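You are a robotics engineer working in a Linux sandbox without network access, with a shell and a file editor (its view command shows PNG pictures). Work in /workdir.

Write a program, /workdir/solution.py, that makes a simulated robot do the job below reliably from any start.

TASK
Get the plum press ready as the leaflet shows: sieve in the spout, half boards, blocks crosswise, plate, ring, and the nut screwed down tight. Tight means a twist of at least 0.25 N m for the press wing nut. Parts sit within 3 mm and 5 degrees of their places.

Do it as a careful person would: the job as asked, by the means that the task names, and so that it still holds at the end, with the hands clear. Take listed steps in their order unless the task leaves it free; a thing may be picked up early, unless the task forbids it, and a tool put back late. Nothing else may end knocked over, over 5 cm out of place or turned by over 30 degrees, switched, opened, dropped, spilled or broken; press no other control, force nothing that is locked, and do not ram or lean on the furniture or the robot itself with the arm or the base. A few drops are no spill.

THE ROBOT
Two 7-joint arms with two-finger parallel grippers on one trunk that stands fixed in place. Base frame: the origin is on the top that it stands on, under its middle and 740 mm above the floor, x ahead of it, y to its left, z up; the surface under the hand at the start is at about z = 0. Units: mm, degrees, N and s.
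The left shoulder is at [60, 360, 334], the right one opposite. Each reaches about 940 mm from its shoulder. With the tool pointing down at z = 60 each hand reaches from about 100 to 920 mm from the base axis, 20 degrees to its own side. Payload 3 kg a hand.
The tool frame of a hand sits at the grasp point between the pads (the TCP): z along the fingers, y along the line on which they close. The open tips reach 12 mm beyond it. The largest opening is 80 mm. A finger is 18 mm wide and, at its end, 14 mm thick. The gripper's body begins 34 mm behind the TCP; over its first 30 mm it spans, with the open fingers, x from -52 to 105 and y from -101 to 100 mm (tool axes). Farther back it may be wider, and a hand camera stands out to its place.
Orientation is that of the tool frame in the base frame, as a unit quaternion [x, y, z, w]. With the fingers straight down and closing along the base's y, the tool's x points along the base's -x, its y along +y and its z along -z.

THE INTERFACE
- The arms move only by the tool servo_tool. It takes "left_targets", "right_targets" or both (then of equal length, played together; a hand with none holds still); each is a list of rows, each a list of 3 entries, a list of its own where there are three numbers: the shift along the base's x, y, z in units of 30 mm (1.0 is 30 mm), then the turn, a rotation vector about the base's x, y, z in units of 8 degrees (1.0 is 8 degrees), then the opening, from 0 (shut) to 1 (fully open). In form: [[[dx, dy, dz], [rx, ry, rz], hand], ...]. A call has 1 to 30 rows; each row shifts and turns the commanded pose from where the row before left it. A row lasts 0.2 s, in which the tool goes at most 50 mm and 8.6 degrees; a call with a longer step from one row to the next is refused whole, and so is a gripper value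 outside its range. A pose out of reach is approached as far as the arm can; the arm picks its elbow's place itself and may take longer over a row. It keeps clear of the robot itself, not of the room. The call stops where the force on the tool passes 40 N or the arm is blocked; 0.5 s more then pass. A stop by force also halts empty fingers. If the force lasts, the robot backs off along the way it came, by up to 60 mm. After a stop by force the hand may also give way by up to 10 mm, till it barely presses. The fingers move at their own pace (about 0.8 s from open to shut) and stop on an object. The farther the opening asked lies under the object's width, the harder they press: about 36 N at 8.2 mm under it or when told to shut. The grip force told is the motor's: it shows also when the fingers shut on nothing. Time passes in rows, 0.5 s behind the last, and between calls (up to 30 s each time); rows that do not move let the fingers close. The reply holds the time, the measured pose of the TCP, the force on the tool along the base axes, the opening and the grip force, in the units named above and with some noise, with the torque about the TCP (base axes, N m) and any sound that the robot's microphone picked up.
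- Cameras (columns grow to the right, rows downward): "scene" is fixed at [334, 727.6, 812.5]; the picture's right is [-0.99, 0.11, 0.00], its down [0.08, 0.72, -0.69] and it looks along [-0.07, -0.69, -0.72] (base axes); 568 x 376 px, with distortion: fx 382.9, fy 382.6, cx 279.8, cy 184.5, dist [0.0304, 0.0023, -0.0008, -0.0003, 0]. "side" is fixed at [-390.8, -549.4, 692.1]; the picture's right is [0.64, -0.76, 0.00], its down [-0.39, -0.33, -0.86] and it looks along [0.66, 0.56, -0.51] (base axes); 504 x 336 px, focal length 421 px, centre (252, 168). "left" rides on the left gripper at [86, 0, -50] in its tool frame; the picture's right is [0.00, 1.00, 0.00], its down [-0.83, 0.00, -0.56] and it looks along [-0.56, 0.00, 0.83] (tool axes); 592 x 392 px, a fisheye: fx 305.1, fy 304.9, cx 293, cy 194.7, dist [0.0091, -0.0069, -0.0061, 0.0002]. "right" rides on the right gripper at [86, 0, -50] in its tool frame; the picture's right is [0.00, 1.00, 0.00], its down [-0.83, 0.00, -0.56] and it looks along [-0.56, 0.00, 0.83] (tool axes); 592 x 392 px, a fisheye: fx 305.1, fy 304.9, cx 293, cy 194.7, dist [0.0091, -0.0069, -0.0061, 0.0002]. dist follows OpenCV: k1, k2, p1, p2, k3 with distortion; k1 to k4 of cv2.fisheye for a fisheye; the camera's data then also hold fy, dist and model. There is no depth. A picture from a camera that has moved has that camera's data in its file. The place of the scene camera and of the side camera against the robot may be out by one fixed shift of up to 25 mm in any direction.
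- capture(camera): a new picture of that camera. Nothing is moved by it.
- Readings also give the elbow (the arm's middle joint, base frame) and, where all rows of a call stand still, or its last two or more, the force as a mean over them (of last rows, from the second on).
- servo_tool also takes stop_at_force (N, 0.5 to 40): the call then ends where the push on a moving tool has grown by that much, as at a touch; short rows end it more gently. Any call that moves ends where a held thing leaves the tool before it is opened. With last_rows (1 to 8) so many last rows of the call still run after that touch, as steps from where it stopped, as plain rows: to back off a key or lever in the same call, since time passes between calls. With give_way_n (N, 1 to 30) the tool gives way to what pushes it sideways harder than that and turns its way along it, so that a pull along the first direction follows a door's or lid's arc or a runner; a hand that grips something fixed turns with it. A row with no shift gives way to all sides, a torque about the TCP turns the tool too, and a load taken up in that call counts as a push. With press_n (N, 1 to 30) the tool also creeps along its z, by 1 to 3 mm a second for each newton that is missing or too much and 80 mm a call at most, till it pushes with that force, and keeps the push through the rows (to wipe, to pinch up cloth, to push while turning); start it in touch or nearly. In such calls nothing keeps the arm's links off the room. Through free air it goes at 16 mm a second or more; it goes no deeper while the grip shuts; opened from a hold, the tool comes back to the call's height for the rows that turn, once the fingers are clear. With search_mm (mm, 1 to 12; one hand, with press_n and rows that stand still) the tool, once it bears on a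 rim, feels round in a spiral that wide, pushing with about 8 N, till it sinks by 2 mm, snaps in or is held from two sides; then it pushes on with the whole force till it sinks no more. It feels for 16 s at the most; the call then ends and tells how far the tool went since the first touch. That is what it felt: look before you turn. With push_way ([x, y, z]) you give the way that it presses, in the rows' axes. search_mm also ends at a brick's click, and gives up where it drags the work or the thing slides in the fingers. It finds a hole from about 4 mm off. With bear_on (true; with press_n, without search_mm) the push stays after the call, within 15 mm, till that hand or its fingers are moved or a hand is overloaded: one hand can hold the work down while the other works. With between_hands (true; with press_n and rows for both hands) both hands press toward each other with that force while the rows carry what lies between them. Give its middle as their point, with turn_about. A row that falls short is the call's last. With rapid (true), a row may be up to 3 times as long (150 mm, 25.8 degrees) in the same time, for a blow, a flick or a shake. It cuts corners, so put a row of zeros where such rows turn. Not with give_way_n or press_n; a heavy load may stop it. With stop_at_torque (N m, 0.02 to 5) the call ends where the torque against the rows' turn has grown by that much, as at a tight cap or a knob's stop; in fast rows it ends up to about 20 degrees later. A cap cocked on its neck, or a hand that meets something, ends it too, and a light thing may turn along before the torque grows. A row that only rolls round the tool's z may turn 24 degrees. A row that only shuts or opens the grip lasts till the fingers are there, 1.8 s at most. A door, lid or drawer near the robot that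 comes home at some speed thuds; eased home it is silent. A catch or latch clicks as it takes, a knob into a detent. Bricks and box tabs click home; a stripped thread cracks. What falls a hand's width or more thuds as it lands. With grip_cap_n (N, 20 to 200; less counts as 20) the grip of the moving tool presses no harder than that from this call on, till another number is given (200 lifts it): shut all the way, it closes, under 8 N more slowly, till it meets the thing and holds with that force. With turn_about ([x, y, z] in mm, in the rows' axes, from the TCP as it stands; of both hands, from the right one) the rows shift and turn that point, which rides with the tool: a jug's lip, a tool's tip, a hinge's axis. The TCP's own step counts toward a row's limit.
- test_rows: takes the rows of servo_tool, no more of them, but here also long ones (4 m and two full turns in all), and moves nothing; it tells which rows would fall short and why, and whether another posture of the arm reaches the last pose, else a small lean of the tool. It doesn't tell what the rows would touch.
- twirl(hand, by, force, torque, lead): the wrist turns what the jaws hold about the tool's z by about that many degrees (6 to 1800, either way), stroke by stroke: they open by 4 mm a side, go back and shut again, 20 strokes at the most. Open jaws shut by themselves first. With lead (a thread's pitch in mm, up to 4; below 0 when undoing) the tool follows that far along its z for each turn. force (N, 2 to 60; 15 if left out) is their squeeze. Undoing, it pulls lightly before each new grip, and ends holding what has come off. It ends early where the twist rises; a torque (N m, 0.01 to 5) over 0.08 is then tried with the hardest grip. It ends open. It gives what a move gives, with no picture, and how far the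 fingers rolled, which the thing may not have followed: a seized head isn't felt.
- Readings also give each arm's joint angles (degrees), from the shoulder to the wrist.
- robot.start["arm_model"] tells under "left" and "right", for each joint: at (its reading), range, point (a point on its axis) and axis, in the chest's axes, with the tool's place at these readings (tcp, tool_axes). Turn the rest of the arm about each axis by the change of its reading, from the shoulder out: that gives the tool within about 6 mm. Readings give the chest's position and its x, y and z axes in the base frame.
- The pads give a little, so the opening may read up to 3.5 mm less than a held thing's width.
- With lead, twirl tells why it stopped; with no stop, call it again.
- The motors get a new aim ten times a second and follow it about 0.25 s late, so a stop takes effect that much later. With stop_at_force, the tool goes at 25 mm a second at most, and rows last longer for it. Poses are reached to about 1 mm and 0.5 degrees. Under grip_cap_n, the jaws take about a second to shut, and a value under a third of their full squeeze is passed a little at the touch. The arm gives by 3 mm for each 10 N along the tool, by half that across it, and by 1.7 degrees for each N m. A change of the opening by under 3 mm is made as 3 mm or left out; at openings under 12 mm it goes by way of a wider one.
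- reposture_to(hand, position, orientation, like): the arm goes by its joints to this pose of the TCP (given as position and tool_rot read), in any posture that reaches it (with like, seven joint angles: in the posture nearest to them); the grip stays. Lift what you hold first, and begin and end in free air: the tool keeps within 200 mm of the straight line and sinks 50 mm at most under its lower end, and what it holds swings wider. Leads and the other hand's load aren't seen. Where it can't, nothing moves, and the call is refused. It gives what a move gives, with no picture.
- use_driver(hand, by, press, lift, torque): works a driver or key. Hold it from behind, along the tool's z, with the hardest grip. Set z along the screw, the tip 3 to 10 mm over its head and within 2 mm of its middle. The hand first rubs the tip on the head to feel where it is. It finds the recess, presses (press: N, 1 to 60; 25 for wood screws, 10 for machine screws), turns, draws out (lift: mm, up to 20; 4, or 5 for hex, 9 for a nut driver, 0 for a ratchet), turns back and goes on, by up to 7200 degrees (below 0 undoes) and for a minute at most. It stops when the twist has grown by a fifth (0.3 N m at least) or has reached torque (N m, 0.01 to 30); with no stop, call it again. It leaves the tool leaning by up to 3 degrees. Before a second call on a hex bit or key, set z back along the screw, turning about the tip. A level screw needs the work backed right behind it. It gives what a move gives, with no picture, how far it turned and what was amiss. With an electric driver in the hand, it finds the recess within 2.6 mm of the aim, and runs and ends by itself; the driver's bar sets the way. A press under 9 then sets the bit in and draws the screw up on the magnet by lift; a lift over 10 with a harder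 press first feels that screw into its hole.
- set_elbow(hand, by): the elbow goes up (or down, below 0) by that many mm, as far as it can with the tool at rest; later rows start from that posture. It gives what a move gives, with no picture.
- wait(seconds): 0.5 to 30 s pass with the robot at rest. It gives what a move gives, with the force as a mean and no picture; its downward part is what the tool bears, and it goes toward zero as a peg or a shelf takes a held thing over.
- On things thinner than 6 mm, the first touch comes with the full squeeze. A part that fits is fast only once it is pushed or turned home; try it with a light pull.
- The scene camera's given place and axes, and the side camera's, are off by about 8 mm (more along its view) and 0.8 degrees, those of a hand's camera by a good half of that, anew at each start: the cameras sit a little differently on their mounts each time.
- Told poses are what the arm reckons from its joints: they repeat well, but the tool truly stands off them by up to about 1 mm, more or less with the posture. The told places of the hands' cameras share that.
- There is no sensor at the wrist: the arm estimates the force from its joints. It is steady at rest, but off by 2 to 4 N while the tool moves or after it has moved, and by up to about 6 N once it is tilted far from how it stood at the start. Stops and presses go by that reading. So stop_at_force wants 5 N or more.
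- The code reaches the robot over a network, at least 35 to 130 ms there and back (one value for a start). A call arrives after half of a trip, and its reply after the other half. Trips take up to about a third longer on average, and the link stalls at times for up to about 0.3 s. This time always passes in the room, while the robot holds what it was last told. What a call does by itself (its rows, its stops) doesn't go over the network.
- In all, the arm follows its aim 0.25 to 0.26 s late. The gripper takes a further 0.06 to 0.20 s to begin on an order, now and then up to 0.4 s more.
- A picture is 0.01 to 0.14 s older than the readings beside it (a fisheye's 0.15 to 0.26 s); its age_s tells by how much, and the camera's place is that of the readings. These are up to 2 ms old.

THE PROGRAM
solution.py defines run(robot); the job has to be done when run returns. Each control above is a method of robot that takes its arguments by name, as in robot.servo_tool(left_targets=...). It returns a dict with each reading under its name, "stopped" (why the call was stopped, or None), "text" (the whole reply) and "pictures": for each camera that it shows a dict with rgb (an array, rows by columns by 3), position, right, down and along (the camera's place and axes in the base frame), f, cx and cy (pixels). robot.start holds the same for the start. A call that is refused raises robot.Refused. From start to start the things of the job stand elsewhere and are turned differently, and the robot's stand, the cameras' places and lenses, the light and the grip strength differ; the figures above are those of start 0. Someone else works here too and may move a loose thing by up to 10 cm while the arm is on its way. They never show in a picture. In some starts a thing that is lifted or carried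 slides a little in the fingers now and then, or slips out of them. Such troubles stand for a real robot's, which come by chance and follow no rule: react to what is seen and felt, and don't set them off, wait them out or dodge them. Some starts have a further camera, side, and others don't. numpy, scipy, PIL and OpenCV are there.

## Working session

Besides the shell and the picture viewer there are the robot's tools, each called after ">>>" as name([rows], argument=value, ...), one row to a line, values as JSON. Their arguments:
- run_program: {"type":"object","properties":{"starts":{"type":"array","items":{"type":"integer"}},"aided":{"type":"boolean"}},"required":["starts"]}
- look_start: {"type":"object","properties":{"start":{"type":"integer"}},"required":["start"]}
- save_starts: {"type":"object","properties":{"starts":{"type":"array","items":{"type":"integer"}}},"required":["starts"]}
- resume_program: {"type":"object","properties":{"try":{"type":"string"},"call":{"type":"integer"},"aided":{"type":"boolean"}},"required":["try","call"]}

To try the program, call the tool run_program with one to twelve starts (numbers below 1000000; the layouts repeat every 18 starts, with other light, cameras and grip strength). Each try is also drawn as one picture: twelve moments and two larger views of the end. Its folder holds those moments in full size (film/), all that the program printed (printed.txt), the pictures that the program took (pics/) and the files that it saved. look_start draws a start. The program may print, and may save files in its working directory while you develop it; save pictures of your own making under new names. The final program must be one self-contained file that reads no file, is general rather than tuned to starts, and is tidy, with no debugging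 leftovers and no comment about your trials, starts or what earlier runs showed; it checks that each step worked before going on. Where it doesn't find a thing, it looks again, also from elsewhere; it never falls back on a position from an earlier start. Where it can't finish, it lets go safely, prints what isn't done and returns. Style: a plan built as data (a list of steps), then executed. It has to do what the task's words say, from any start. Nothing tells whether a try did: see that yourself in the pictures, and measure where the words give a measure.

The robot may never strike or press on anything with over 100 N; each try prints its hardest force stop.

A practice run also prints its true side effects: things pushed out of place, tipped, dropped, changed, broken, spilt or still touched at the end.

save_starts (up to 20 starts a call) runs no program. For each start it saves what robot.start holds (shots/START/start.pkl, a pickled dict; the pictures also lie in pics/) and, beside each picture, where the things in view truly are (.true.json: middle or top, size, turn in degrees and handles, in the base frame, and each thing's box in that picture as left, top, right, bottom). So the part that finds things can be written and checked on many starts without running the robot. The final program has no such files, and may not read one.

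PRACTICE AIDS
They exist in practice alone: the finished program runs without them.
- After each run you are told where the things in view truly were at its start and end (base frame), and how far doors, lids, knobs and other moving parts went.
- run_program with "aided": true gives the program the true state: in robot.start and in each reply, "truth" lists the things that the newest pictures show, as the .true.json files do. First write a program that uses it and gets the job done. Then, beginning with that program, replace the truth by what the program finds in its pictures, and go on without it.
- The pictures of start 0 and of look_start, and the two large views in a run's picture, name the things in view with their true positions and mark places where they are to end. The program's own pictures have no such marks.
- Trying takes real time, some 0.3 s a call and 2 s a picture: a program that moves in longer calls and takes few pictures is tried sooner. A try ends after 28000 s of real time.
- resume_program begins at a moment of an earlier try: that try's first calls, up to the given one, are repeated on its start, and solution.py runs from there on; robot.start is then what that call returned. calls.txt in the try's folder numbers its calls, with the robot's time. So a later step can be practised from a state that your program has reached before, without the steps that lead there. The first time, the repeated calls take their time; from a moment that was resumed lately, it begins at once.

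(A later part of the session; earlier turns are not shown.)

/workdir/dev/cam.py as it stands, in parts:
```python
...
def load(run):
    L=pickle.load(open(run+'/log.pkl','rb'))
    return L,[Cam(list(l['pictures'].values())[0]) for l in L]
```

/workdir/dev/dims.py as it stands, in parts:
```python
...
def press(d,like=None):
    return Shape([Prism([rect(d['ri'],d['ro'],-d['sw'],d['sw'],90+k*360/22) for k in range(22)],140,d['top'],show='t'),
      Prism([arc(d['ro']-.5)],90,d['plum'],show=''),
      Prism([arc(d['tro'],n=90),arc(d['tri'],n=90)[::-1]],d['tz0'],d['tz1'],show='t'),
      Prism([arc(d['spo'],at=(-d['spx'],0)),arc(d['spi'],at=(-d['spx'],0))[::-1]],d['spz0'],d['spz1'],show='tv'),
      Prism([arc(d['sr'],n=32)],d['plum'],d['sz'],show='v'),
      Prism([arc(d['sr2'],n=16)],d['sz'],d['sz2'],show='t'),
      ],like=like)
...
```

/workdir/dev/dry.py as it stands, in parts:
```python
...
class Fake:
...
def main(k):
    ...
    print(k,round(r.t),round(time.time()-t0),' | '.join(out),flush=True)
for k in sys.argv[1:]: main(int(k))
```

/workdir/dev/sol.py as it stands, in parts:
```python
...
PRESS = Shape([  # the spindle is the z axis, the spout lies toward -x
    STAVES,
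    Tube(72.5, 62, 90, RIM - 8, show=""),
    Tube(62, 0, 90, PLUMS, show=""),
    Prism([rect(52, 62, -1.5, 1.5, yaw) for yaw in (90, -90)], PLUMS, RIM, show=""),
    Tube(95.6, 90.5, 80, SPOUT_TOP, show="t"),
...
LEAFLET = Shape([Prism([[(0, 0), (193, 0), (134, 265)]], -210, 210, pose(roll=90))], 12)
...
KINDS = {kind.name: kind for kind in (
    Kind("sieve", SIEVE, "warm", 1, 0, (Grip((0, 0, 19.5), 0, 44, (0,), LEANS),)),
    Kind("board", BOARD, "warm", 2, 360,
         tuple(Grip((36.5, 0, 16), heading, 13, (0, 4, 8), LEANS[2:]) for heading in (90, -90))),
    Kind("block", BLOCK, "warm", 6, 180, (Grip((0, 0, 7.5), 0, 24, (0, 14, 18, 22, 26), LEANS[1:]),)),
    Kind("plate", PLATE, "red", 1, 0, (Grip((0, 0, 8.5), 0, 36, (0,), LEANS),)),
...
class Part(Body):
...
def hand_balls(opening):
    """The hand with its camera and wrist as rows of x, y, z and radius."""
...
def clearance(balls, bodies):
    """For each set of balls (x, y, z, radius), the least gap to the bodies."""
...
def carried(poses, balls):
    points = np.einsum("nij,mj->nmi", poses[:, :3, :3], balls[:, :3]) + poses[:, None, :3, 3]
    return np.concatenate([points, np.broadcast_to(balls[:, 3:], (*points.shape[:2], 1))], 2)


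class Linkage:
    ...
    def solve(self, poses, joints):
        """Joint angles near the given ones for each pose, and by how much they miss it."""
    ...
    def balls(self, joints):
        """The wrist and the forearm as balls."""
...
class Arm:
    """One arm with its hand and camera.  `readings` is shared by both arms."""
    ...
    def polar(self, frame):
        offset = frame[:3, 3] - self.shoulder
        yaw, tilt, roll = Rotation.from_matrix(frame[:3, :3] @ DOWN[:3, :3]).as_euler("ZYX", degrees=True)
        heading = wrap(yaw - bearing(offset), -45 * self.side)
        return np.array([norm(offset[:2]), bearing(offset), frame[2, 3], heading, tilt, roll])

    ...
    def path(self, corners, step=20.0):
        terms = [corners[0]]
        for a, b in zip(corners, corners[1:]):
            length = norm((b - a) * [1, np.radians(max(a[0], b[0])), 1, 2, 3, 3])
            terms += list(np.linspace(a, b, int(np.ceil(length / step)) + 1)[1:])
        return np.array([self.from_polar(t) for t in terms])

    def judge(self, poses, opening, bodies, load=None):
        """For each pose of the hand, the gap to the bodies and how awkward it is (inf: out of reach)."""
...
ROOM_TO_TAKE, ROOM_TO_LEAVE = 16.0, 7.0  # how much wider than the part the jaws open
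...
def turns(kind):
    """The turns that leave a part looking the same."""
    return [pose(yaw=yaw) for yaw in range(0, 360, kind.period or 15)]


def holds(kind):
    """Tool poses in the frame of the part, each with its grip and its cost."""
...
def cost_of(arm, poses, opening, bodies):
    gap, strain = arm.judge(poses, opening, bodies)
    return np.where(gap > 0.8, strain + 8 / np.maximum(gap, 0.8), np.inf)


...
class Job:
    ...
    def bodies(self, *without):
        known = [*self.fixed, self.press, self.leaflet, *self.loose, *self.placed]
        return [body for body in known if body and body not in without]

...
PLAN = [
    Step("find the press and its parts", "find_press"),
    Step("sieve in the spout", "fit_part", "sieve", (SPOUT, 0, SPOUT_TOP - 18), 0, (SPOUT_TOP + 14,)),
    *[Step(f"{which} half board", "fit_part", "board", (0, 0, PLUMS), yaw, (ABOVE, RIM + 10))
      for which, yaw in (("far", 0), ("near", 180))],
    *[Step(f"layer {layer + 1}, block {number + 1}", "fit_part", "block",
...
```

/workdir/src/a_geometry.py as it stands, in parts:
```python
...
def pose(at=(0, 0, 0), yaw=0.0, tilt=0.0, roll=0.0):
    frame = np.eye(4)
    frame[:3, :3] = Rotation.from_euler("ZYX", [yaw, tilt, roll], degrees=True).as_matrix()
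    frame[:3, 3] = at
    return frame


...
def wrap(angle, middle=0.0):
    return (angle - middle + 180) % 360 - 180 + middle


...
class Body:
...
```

```bash
cd /workdir; sed -i 's/^for k in sys.argv\[1:\]: main(int(k))/if __name__=="__main__":\n    for k in sys.argv[1:]: main(int(k))/' dev/dry.py; cat > tmp/t6.py <<'E'
import sys; sys.path.insert(0,'dev')
from dry import *
def world(k):
    W=pickle.load(open('/workdir/tmp/worlds.pkl','rb'))[k]
    r=Fake(k); J=Job(r); J.press=Body(PRESS,W[0]); J.leaflet=Body(LEAFLET,W[1]); J.loose=[]
    return J
def joints(arm,poses):
    terms=np.array([arm.polar(f) for f in poses]); seeds=np.tile([0.0, 15, 0, 125, 0, 50, 0], (len(poses), 1))
    seeds[:, [0, 2, 6]] = arm.side * terms[:, [1, 1, 3]] * [-0.5, -0.45, 0.9]
    return arm.linkage.solve(np.array(poses),seeds)
if __name__=='__main__':
  for k in map(int,sys.argv[1:]):
    J=world(k); print('START',k,J.press.pose[:2,3])
    for st in PLAN[1:10]:
        kind=KINDS[st.kind]; goal=J.press.pose@pose(st.at,st.yaw)
        for arm in J.arms:
            res={}
            for hold,grip,c in holds(kind):
                for sp in turns(kind):
                    T=goal@sp@hold; t=arm.polar(T); res.setdefault(round(wrap(t[3]+t[1])/5)*5,[]).append((T,t,round(c-0.02*t[4],2)/0.03))
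            for yaw,l in res.items():
                P=np.array([x[0] for x in l]); w=grip.width+ROOM_TO_LEAVE
                gap,strain=arm.judge(P,w,J.bodies()); cost=cost_of(arm,P,w,J.bodies()); i=np.argmin(cost) if np.isfinite(cost.min()) else np.argmax(gap)
                q,m=joints(arm,P[i:i+1])
                hg=[clearance(carried(P[i:i+1],hand_balls(round(w))),[b])[0] for b in (J.press,J.leaflet)]+[clearance(arm.linkage.balls(q),[b])[0] for b in (J.press,J.leaflet)]
                if kind.period or (np.isfinite(cost.min()) and yaw%30==0): print(st.title[:16],arm.name[0],'yaw',yaw,'ok',np.isfinite(cost).sum(),'/',len(l),f'h{l[i][1][3]:.0f} t{l[i][1][4]:.0f} d{l[i][2]:.0f} gap {gap[i]:.1f} strain {strain[i]:.1f}',np.array(hg),q[0].round())
        J.placed.append(Part(kind.shape,goal,kind))
E
python tmp/t6.py 0 13
```

```text
START 0 [300.2   0.1]
sieve in the spo l yaw 150 ok 5 / 6 h-139 t45 d0 gap 3.2 strain 2.0 [ 3.2 60.  60.  60. ] [  37.   -2.   40.  161. -111.   33.  -27.]
sieve in the spo l yaw -180 ok 4 / 6 h-109 t38 d0 gap 3.3 strain 1.2 [ 3.3 60.  60.  60. ] [ 47.   1.  34. 156. -72.  41. -36.]
sieve in the spo l yaw -150 ok 4 / 6 h-79 t38 d0 gap 3.3 strain 0.8 [ 3.3 60.  60.  60. ] [ 52.   8.  31. 147. -49.  55. -28.]
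sieve in the spo r yaw 150 ok 4 / 6 h79 t38 d0 gap 3.3 strain 0.8 [ 3.3 60.  60.  60. ] [ 52.   8.  31. 147. -49.  55. -28.]
sieve in the spo r yaw -180 ok 4 / 6 h109 t38 d0 gap 3.3 strain 1.2 [ 3.3 60.  60.  60. ] [ 47.   1.  34. 156. -72.  41. -36.]
sieve in the spo r yaw -150 ok 5 / 6 h139 t45 d0 gap 3.2 strain 2.0 [ 3.2 60.  60.  60. ] [  37.   -2.   40.  161. -112.   33.  -27.]
far half board l yaw 90 ok 0 / 12 h-218 t45 d8 gap 5.5 strain inf [ 5.5 30.5 60.  49. ] [ -52.   36.   80.  162.  -41.   -9. -209.]
far half board l yaw -90 ok 5 / 12 h-37 t45 d8 gap 5.5 strain 0.7 [ 5.5 60.  60.  60. ] [ 41.  21.  22. 113. -25.  91. -15.]
far half board r yaw 90 ok 5 / 12 h37 t45 d8 gap 5.5 strain 0.7 [ 5.5 30.5 60.  60. ] [ 41.  21.  22. 113. -25.  91. -15.]
far half board r yaw -90 ok 0 / 12 h218 t45 d8 gap 5.5 strain inf [ 5.5 60.  60.  60. ] [ -52.   37.   80.  162.  -41.   -9. -209.]
near half board l yaw -90 ok 5 / 12 h-29 t45 d8 gap 5.5 strain 0.6 [ 5.5 60.  60.  60. ] [ 43.  17.  27. 120. -20.  90. -10.]
near half board l yaw 90 ok 0 / 12 h-210 t45 d8 gap 5.5 strain inf [ 5.5 60.  60.  60. ] [ 127.  -28.  -90.  172.  -30.  -20. -209.]
near half board r yaw -90 ok 0 / 12 h210 t45 d8 gap 5.5 strain inf [ 5.5 60.  60.  60. ] [ 127.  -28.  -91.  172.  -31.  -20. -209.]
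near half board r yaw 90 ok 5 / 12 h29 t45 d8 gap 5.5 strain 0.6 [ 5.5 60.  60.  60. ] [ 43.  17.  27. 120. -21.  90. -10.]
layer 1, block 1 l yaw 0 ok 3 / 25 h56 t38 d22 gap 1.9 strain 0.8 [ 1.9 30.4 60.  50.9] [ 19.  14.  29. 123.  22.  72.  36.]
layer 1, block 1 l yaw -180 ok 3 / 25 h-119 t38 d22 gap 1.9 strain 1.5 [ 1.9 60.  60.  60. ] [ 36.  -7.  32. 151. -61.  36. -60.]
layer 1, block 1 r yaw 0 ok 3 / 25 h-51 t38 d22 gap 1.9 strain 0.7 [ 1.9 30.4 60.  60. ] [ 15.   7.  26. 131.  22.  73.  30.]
layer 1, block 1 r yaw -180 ok 3 / 25 h124 t38 d22 gap 1.9 strain 2.2 [ 1.9 60.  60.  60. ] [ 28. -19.  36. 162. -57.  27. -66.]
layer 1, block 2 l yaw 0 ok 3 / 25 h51 t38 d22 gap 1.9 strain 0.7 [ 1.9 30.1 60.  60. ] [ 15.   7.  26. 132.  22.  73.  30.]
layer 1, block 2 l yaw -180 ok 3 / 25 h-124 t38 d22 gap 1.9 strain 2.2 [ 1.9 60.  60.  60. ] [ 28. -19.  36. 162. -57.  27. -66.]
layer 1, block 2 r yaw 0 ok 3 / 25 h-56 t38 d22 gap 1.9 strain 0.8 [ 1.9 30.1 60.  60. ] [ 19.  14.  29. 123.  22.  73.  36.]
layer 1, block 2 r yaw -180 ok 3 / 25 h119 t38 d22 gap 1.9 strain 1.5 [ 1.9 60.  60.  60. ] [ 36.  -7.  32. 150. -61.  36. -60.]
layer 2, block 1 l yaw 90 ok 0 / 25 h-219 t20 d26 gap 2.5 strain inf [ 3. 30. 60. 60.] [ 106.  -26.  -64.  158.  -22.   22. -209.]
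layer 2, block 1 l yaw -90 ok 6 / 25 h-35 t20 d26 gap 2.5 strain 0.7 [ 3. 58. 60. 60.] [ 34.   5.  24. 128. -14.  65. -23.]
layer 2, block 1 r yaw 90 ok 6 / 25 h36 t20 d26 gap 2.5 strain 0.7 [ 3. 30. 60. 60.] [ 34.   5.  24. 128. -14.  65. -24.]
layer 2, block 1 r yaw -90 ok 0 / 25 h219 t45 d22 gap 2.5 strain inf [ 3.2 60.  60.  60. ] [ -64.   40.   90.  164.  -41.   -3. -209.]
layer 2, block 2 l yaw 90 ok 1 / 25 h-212 t20 d26 gap 2.5 strain 6.6 [ 3. 56. 60. 60.] [  91.  -25.  -41.  166.  -12.   18. -208.]
layer 2, block 2 l yaw -90 ok 6 / 25 h-29 t20 d26 gap 2.5 strain 0.6 [ 3. 60. 60. 60.] [ 36.   0.  28. 134.  -9.  64. -20.]
layer 2, block 2 r yaw 90 ok 6 / 25 h29 t20 d26 gap 2.5 strain 0.6 [ 3. 56. 60. 60.] [ 36.   0.  28. 134. -10.  64. -20.]
layer 2, block 2 r yaw -90 ok 1 / 25 h212 t20 d26 gap 2.5 strain 6.6 [ 3. 60. 60. 60.] [  92.  -25.  -42.  165.  -13.   19. -208.]
layer 3, block 1 l yaw 0 ok 6 / 25 h56 t20 d26 gap 2.5 strain 0.8 [ 3. 60. 60. 60.] [ 21.   2.  30. 131.  17.  62.  41.]
layer 3, block 1 l yaw -180 ok 6 / 25 h-118 t45 d26 gap 2.5 strain 1.5 [ 6.9 60.  60.  60. ] [ 36. -12.  35. 151. -61.  41. -59.]
layer 3, block 1 r yaw 0 ok 6 / 25 h-51 t20 d26 gap 2.5 strain 0.7 [ 3. 60. 60. 60.] [ 18.  -7.  28. 139.  19.  63.  34.]
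layer 3, block 1 r yaw -180 ok 6 / 25 h124 t20 d26 gap 2.5 strain 1.8 [ 3. 60. 60. 60.] [  33.  -24.   29.  161.  -11.   31. -110.]
layer 3, block 2 l yaw 0 ok 6 / 25 h51 t20 d26 gap 2.5 strain 0.7 [ 3.  34.7 60.  60. ] [ 18.  -7.  28. 140.  20.  63.  34.]
layer 3, block 2 l yaw -180 ok 6 / 25 h-124 t20 d26 gap 2.5 strain 1.8 [ 3. 60. 60. 60.] [  33.  -24.   29.  161.  -11.   31. -109.]
layer 3, block 2 r yaw 0 ok 6 / 25 h-56 t20 d26 gap 2.5 strain 0.8 [ 3.  34.7 60.  60. ] [ 21.   2.  30. 131.  17.  62.  41.]
layer 3, block 2 r yaw -180 ok 6 / 25 h119 t45 d26 gap 2.5 strain 1.5 [ 6.9 60.  60.  60. ] [ 36. -12.  35. 151. -61.  41. -59.]
START 13 [351.4 -49.8]
sieve in the spo l yaw 150 ok 5 / 6 h-142 t45 d0 gap 3.2 strain 2.0 [ 3.2 60.  60.  60. ] [  52.    7.   19.  151. -115.   33.  -32.]
sieve in the spo l yaw -180 ok 5 / 6 h-113 t38 d0 gap 3.3 strain 1.4 [ 3.3 60.  60.  60. ] [ 53.   9.  22. 146. -75.  42. -40.]
sieve in the spo l yaw -150 ok 5 / 6 h-83 t38 d0 gap 3.3 strain 1.0 [ 3.3 60.  60.  60. ] [ 54.  15.  24. 137. -52.  57. -32.]
sieve in the spo r yaw 150 ok 5 / 6 h90 t38 d0 gap 3.3 strain 0.9 [ 3.3 60.  60.  60. ] [ 44.   2.  29. 155. -55.  48. -31.]
sieve in the spo r yaw -180 ok 5 / 6 h120 t45 d0 gap 3.2 strain 1.8 [ 3.2 60.  60.  60. ] [ 39.  -2.  34. 162. -86.  41. -29.]
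sieve in the spo r yaw -150 ok 5 / 6 h150 t45 d0 gap 3.2 strain 3.0 [ 3.2 60.  60.  60. ] [  19.   -7.   46.  165. -130.   27.  -17.]
far half board l yaw 90 ok 0 / 12 h-219 t45 d8 gap 5.5 strain inf [ 5.5 30.5 60.  60. ] [ -38.   40.   72.  150.  -38.   -5. -209.]
far half board l yaw -90 ok 5 / 12 h-38 t45 d8 gap 5.5 strain 0.9 [ 5.5 60.  60.  60. ] [ 43.  32.  20.  96. -28.  97. -18.]
far half board r yaw 90 ok 5 / 12 h46 t45 d8 gap 5.5 strain 0.7 [ 5.5 30.5 60.  60. ] [ 37.  18.  19. 117. -29.  87. -21.]
far half board r yaw -90 ok 5 / 12 h-132 t45 d8 gap 5.5 strain 1.8 [ 5.5 60.  60.  60. ] [ 13.  -7.  23. 153.  88.  37.  50.]
near half board l yaw -90 ok 5 / 12 h-31 t45 d8 gap 5.5 strain 0.7 [ 5.5 60.  60.  60. ] [ 45.  27.  24. 104. -24.  95. -11.]
near half board l yaw 90 ok 0 / 12 h-212 t45 d8 gap 5.5 strain inf [ 5.5 60.  60.  60. ] [ -37.   31.   77.  160.  -29.  -16. -209.]
near half board r yaw -90 ok 0 / 12 h221 t45 d8 gap 5.5 strain inf [ 5.5 60.  60.  60. ] [ -69.   40.   85.  169.  -50.   -5. -209.]
near half board r yaw 90 ok 5 / 12 h39 t45 d8 gap 5.5 strain 0.6 [ 5.5 60.  60.  60. ] [ 39.  13.  23. 125. -24.  86. -16.]
layer 1, block 1 l yaw 0 ok 3 / 25 h55 t38 d22 gap 1.9 strain 1.0 [ 1.9 32.  60.  45.3] [ 22.  26.  27. 107.  17.  76.  41.]
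layer 1, block 1 l yaw -180 ok 3 / 25 h-121 t38 d22 gap 1.9 strain 1.8 [ 1.9 60.  60.  60. ] [ 44.   4.  21. 138. -65.  40. -62.]
layer 1, block 1 r yaw 0 ok 3 / 25 h-41 t38 d22 gap 1.9 strain 0.6 [ 1.9 32.  60.  60. ] [ 12.   9.  21. 129.  17.  77.  25.]
layer 1, block 1 r yaw -180 ok 3 / 25 h134 t38 d22 gap 1.9 strain 3.9 [ 1.9 60.  60.  60. ] [ 13. -23.  37. 166. -64.  16. -70.]
layer 1, block 2 l yaw 0 ok 3 / 25 h51 t38 d22 gap 1.9 strain 0.8 [ 1.9 30.2 60.  53.9] [ 17.  18.  25. 117.  18.  76.  35.]
layer 1, block 2 l yaw -180 ok 3 / 25 h-125 t38 d22 gap 1.9 strain 1.7 [ 1.9 60.  60.  60. ] [ 33.  -5.  27. 149. -67.  33. -62.]
layer 1, block 2 r yaw 0 ok 3 / 25 h-47 t38 d22 gap 1.9 strain 0.8 [ 1.9 30.2 60.  60. ] [ 16.  15.  24. 121.  18.  76.  31.]
layer 1, block 2 r yaw -180 ok 3 / 25 h129 t38 d22 gap 1.9 strain 1.9 [ 1.9 60.  60.  60. ] [ 26. -11.  30. 155. -68.  28. -64.]
layer 2, block 1 l yaw 90 ok 0 / 25 h-219 t20 d26 gap 2.5 strain inf [ 3.  30.1 60.  60. ] [ -48.   23.   92.  145.  -22.   23. -209.]
layer 2, block 1 l yaw -90 ok 6 / 25 h-36 t20 d26 gap 2.5 strain 0.9 [ 3. 60. 60. 60.] [ 35.  17.  22. 113. -18.  70. -23.]
layer 2, block 1 r yaw 90 ok 6 / 25 h45 t20 d26 gap 2.5 strain 0.7 [ 3.  30.1 60.  60. ] [ 30.   3.  20. 131. -16.  62. -31.]
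layer 2, block 1 r yaw -90 ok 6 / 25 h-131 t45 d26 gap 2.5 strain 1.7 [ 6.9 60.  60.  60. ] [ 15. -13.  18. 156.  83.  40.  55.]
layer 2, block 2 l yaw 90 ok 0 / 25 h-213 t20 d26 gap 2.5 strain inf [ 3. 60. 60. 60.] [ 118.  -18.  -67.  153.  -13.   19. -209.]
layer 2, block 2 l yaw -90 ok 6 / 25 h-31 t20 d26 gap 2.5 strain 0.8 [ 3. 60. 60. 60.] [ 37.  12.  26. 120. -15.  68. -18.]
layer 2, block 2 r yaw 90 ok 6 / 25 h38 t20 d26 gap 2.5 strain 0.6 [ 3. 60. 60. 60.] [ 32.  -3.  24. 138. -11.  62. -28.]
layer 2, block 2 r yaw -90 ok 0 / 25 h223 t45 d22 gap 2.5 strain inf [ 3.2 60.  60.  60. ] [ 101.  -48.  -88.  170.  -52.    4. -209.]
layer 3, block 1 l yaw 0 ok 6 / 25 h55 t20 d26 gap 2.5 strain 1.0 [ 3. 60. 60. 60.] [ 24.  14.  27. 116.  10.  64.  46.]
layer 3, block 1 l yaw -180 ok 6 / 25 h-120 t45 d26 gap 2.5 strain 1.7 [ 6.9 60.  60.  60. ] [ 43.   0.  25. 139. -68.  45. -59.]
layer 3, block 1 r yaw 0 ok 6 / 25 h-41 t20 d26 gap 2.5 strain 0.6 [ 3. 60. 60. 60.] [ 14.  -6.  23. 138.  15.  64.  27.]
layer 3, block 1 r yaw -180 ok 6 / 25 h135 t20 d26 gap 2.5 strain 2.7 [ 3. 60. 60. 60.] [  27.  -26.   24.  164.  -11.   27. -121.]
layer 3, block 2 l yaw 0 ok 6 / 25 h51 t20 d26 gap 2.5 strain 0.8 [ 3.  47.5 60.  60. ] [ 20.   5.  26. 126.  13.  64.  39.]
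layer 3, block 2 l yaw -180 ok 6 / 25 h-124 t45 d26 gap 2.5 strain 1.7 [ 6.9 60.  60.  60. ] [ 32. -11.  32. 150. -67.  37. -60.]
layer 3, block 2 r yaw 0 ok 6 / 25 h-47 t20 d26 gap 2.5 strain 0.8 [ 3.  47.5 60.  60. ] [ 18.   1.  25. 131.  14.  64.  35.]
layer 3, block 2 r yaw -180 ok 6 / 25 h128 t45 d26 gap 2.5 strain 1.7 [ 6.9 60.  60.  60. ] [ 25. -18.  34. 157. -66.  31. -63.]
```

```bash
cd /workdir; cat > tmp/t7.py <<'E'
import sys; sys.path.insert(0,'dev')
from dry import *
import dry
ot=Arm.travel
def travel(s,goal,bodies):
    try: ot(s,goal,bodies)
    except Setback:
        a,b=s.polar(s.pose),s.polar(goal); print('FAIL',s.name,a,b)
        for z in (130,230,340,400):
            over=[np.r_[t[0],t[1],max(z,t[2]),t[3:]] for t in (a,b)]
            P=s.path([a,*over,b],30); g,st=s.judge(P,max(s.width,s.asked),bodies,s.load); print(z,g.round().astype(int),'\n   ',np.minimum(st,99).round().astype(int))
        raise SystemExit
Arm.travel=travel
for k in sys.argv[1:]:
    try: dry.main(int(k))
    except SystemExit: pass
E
python tmp/t7.py 0 1 3 5
```

```text
FAIL right [279.7  33.8  79.5 -63.8  38.    0. ] [380.8  71.1 150.5  79.   38.    0. ]
130 [ 30  43  49  27   3 -16 -16 -14 -19 -39 -34 -38 -26 -14  -6  -3  11] 
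    [1 1 1 0 0 0 0 0 0 0 0 0 0 1 1 1 1]
230 [ 30  43  49  50  51  55  60  60  60  47  19  14  19   8   0  -2 -14  -4  28  17   0   3   7  11] 
    [1 1 1 1 1 1 0 0 0 0 0 0 0 0 0 0 0 1 1 1 1 1 1 1]
340 [30 45 50 50 53 60 60 60 60 60 60 60 60 60 60 60 60 60 60 60 60 45 17 -6 -6 -5 -3  0  3  7 11] 
    [1 1 1 1 1 0 0 0 0 0 0 0 0 0 0 0 0 0 0 0 1 1 1 1 1 1 1 1 1 1 1]
400 [30 45 50 50 53 60 60 60 60 60 60 60 60 60 60 60 60 60 60 60 60 60 60 49 21 -3 -5 -6 -6 -5 -3 -1  3  7 11] 
    [1 1 1 1 1 0 0 0 0 0 0 0 0 0 0 0 0 0 0 0 0 0 1 1 1 1 1 1 1 1 1 1 1 1 1]
FAIL left [326.1 -38.9 238.8 129.1  45.   -0. ] [367.2   5.2  66.9   1.6  20.    0. ]
130 [ 5 -4  7 22 16 13 16 27 31 30 30 30 30 30 30 30 30 30] 
    [99  3  2  2  1  1  1  1  1  0  0  0  0  0  0  0  0  0]
230 [ 5 -4 10 26 30 30 30 30 30 30 30 30 31 30 30 30 30 30 30 30] 
    [99  3  2  1  1  1  1  1  1  0  0  0  0  0  0  0  0  0  0  0]
340 [ 5  5  6 17 23 46 51 60 60 60 60 60 60 60 60 60 60 60 60 44 30 30 30 30 30 30 30 30] 
    [99 99  3  3  3  2  1  1  1  1  1  1  1  0  0  0  0  0  0  0  0  0  0  0  0  0  0  0]
400 [ 5  5  6 17 26 38 55 60 60 60 60 60 60 60 60 60 60 60 60 60 60 60 60 48 30 30 30 30 30 30 30 30] 
    [99 99  3  3  3  2  2  1  1  1  1  1  1  1  1  0  0  0  0  0  0  0  0  0  0  0  0  0  0  0  0  0]
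FAIL left [634.  -61.3  75.8 -52.3  45.    0. ] [532.5 -52.2 325.4 -37.4  45.    0. ]
130 [ 19  -5  -4  -8 -21  -3   8   3   0  -2  -3  15] 
    [1 1 1 1 1 1 1 1 1 1 1 1]
230 [19 -5 -4 -4 -4  0 25 39 19  4  0  0 15] 
    [1 1 1 1 1 1 1 1 1 1 1 1 1]
340 [19 -6 -4 -4 -3 17 45 46 34 50 47 31 29 29 29 15] 
    [1 1 1 1 1 1 1 1 1 1 1 1 1 1 1 1]
400 [19 -6 -4 -4 -3 18 45 46 35 50 60 60 60 60 60 60 60 60 39 15] 
    [1 1 1 1 1 1 1 1 1 1 1 1 1 1 1 1 1 1 1 1]
FAIL right [ 310.9   33.9   76.  -120.8   38.     0. ] [447.1  55.4 325.6  34.8  38.   -0. ]
130 [ 23  30  18  30  30  35  30  29  16  -6 -21  -7   7   5  -6   7   1  15] 
    [2 3 3 2 2 1 1 1 1 1 1 0 0 0 0 1 1 1]
230 [23 30 20 10  7  9  6 31 48 57 59 39 25 14 19 27 17 -2  9  7 15] 
    [ 2  3  3  3  3 99 99  2  1  1  1  1  1  1  0  0  0  0  1  1  1]
340 [23 30 16  8  8  6  8 17 31 43 60 60 60 60 60 60 60 52 38 29 29 28 29 15] 
    [ 2  3  3  3 99 99  3  3  3  2  1  1  1  1  1  1  1  0  0  0  1  1  1  1]
400 [23 30 16  8  8  6  8 18 31 44 60 60 60 60 60 60 60 60 60 60 60 60 60 60 60 60 39 15] 
    [ 2  3  3  3 99 99  3  3  3  2  2  1  1  1  1  1  1  1  1  0  0  0  1  1  1  1  1  1]
```

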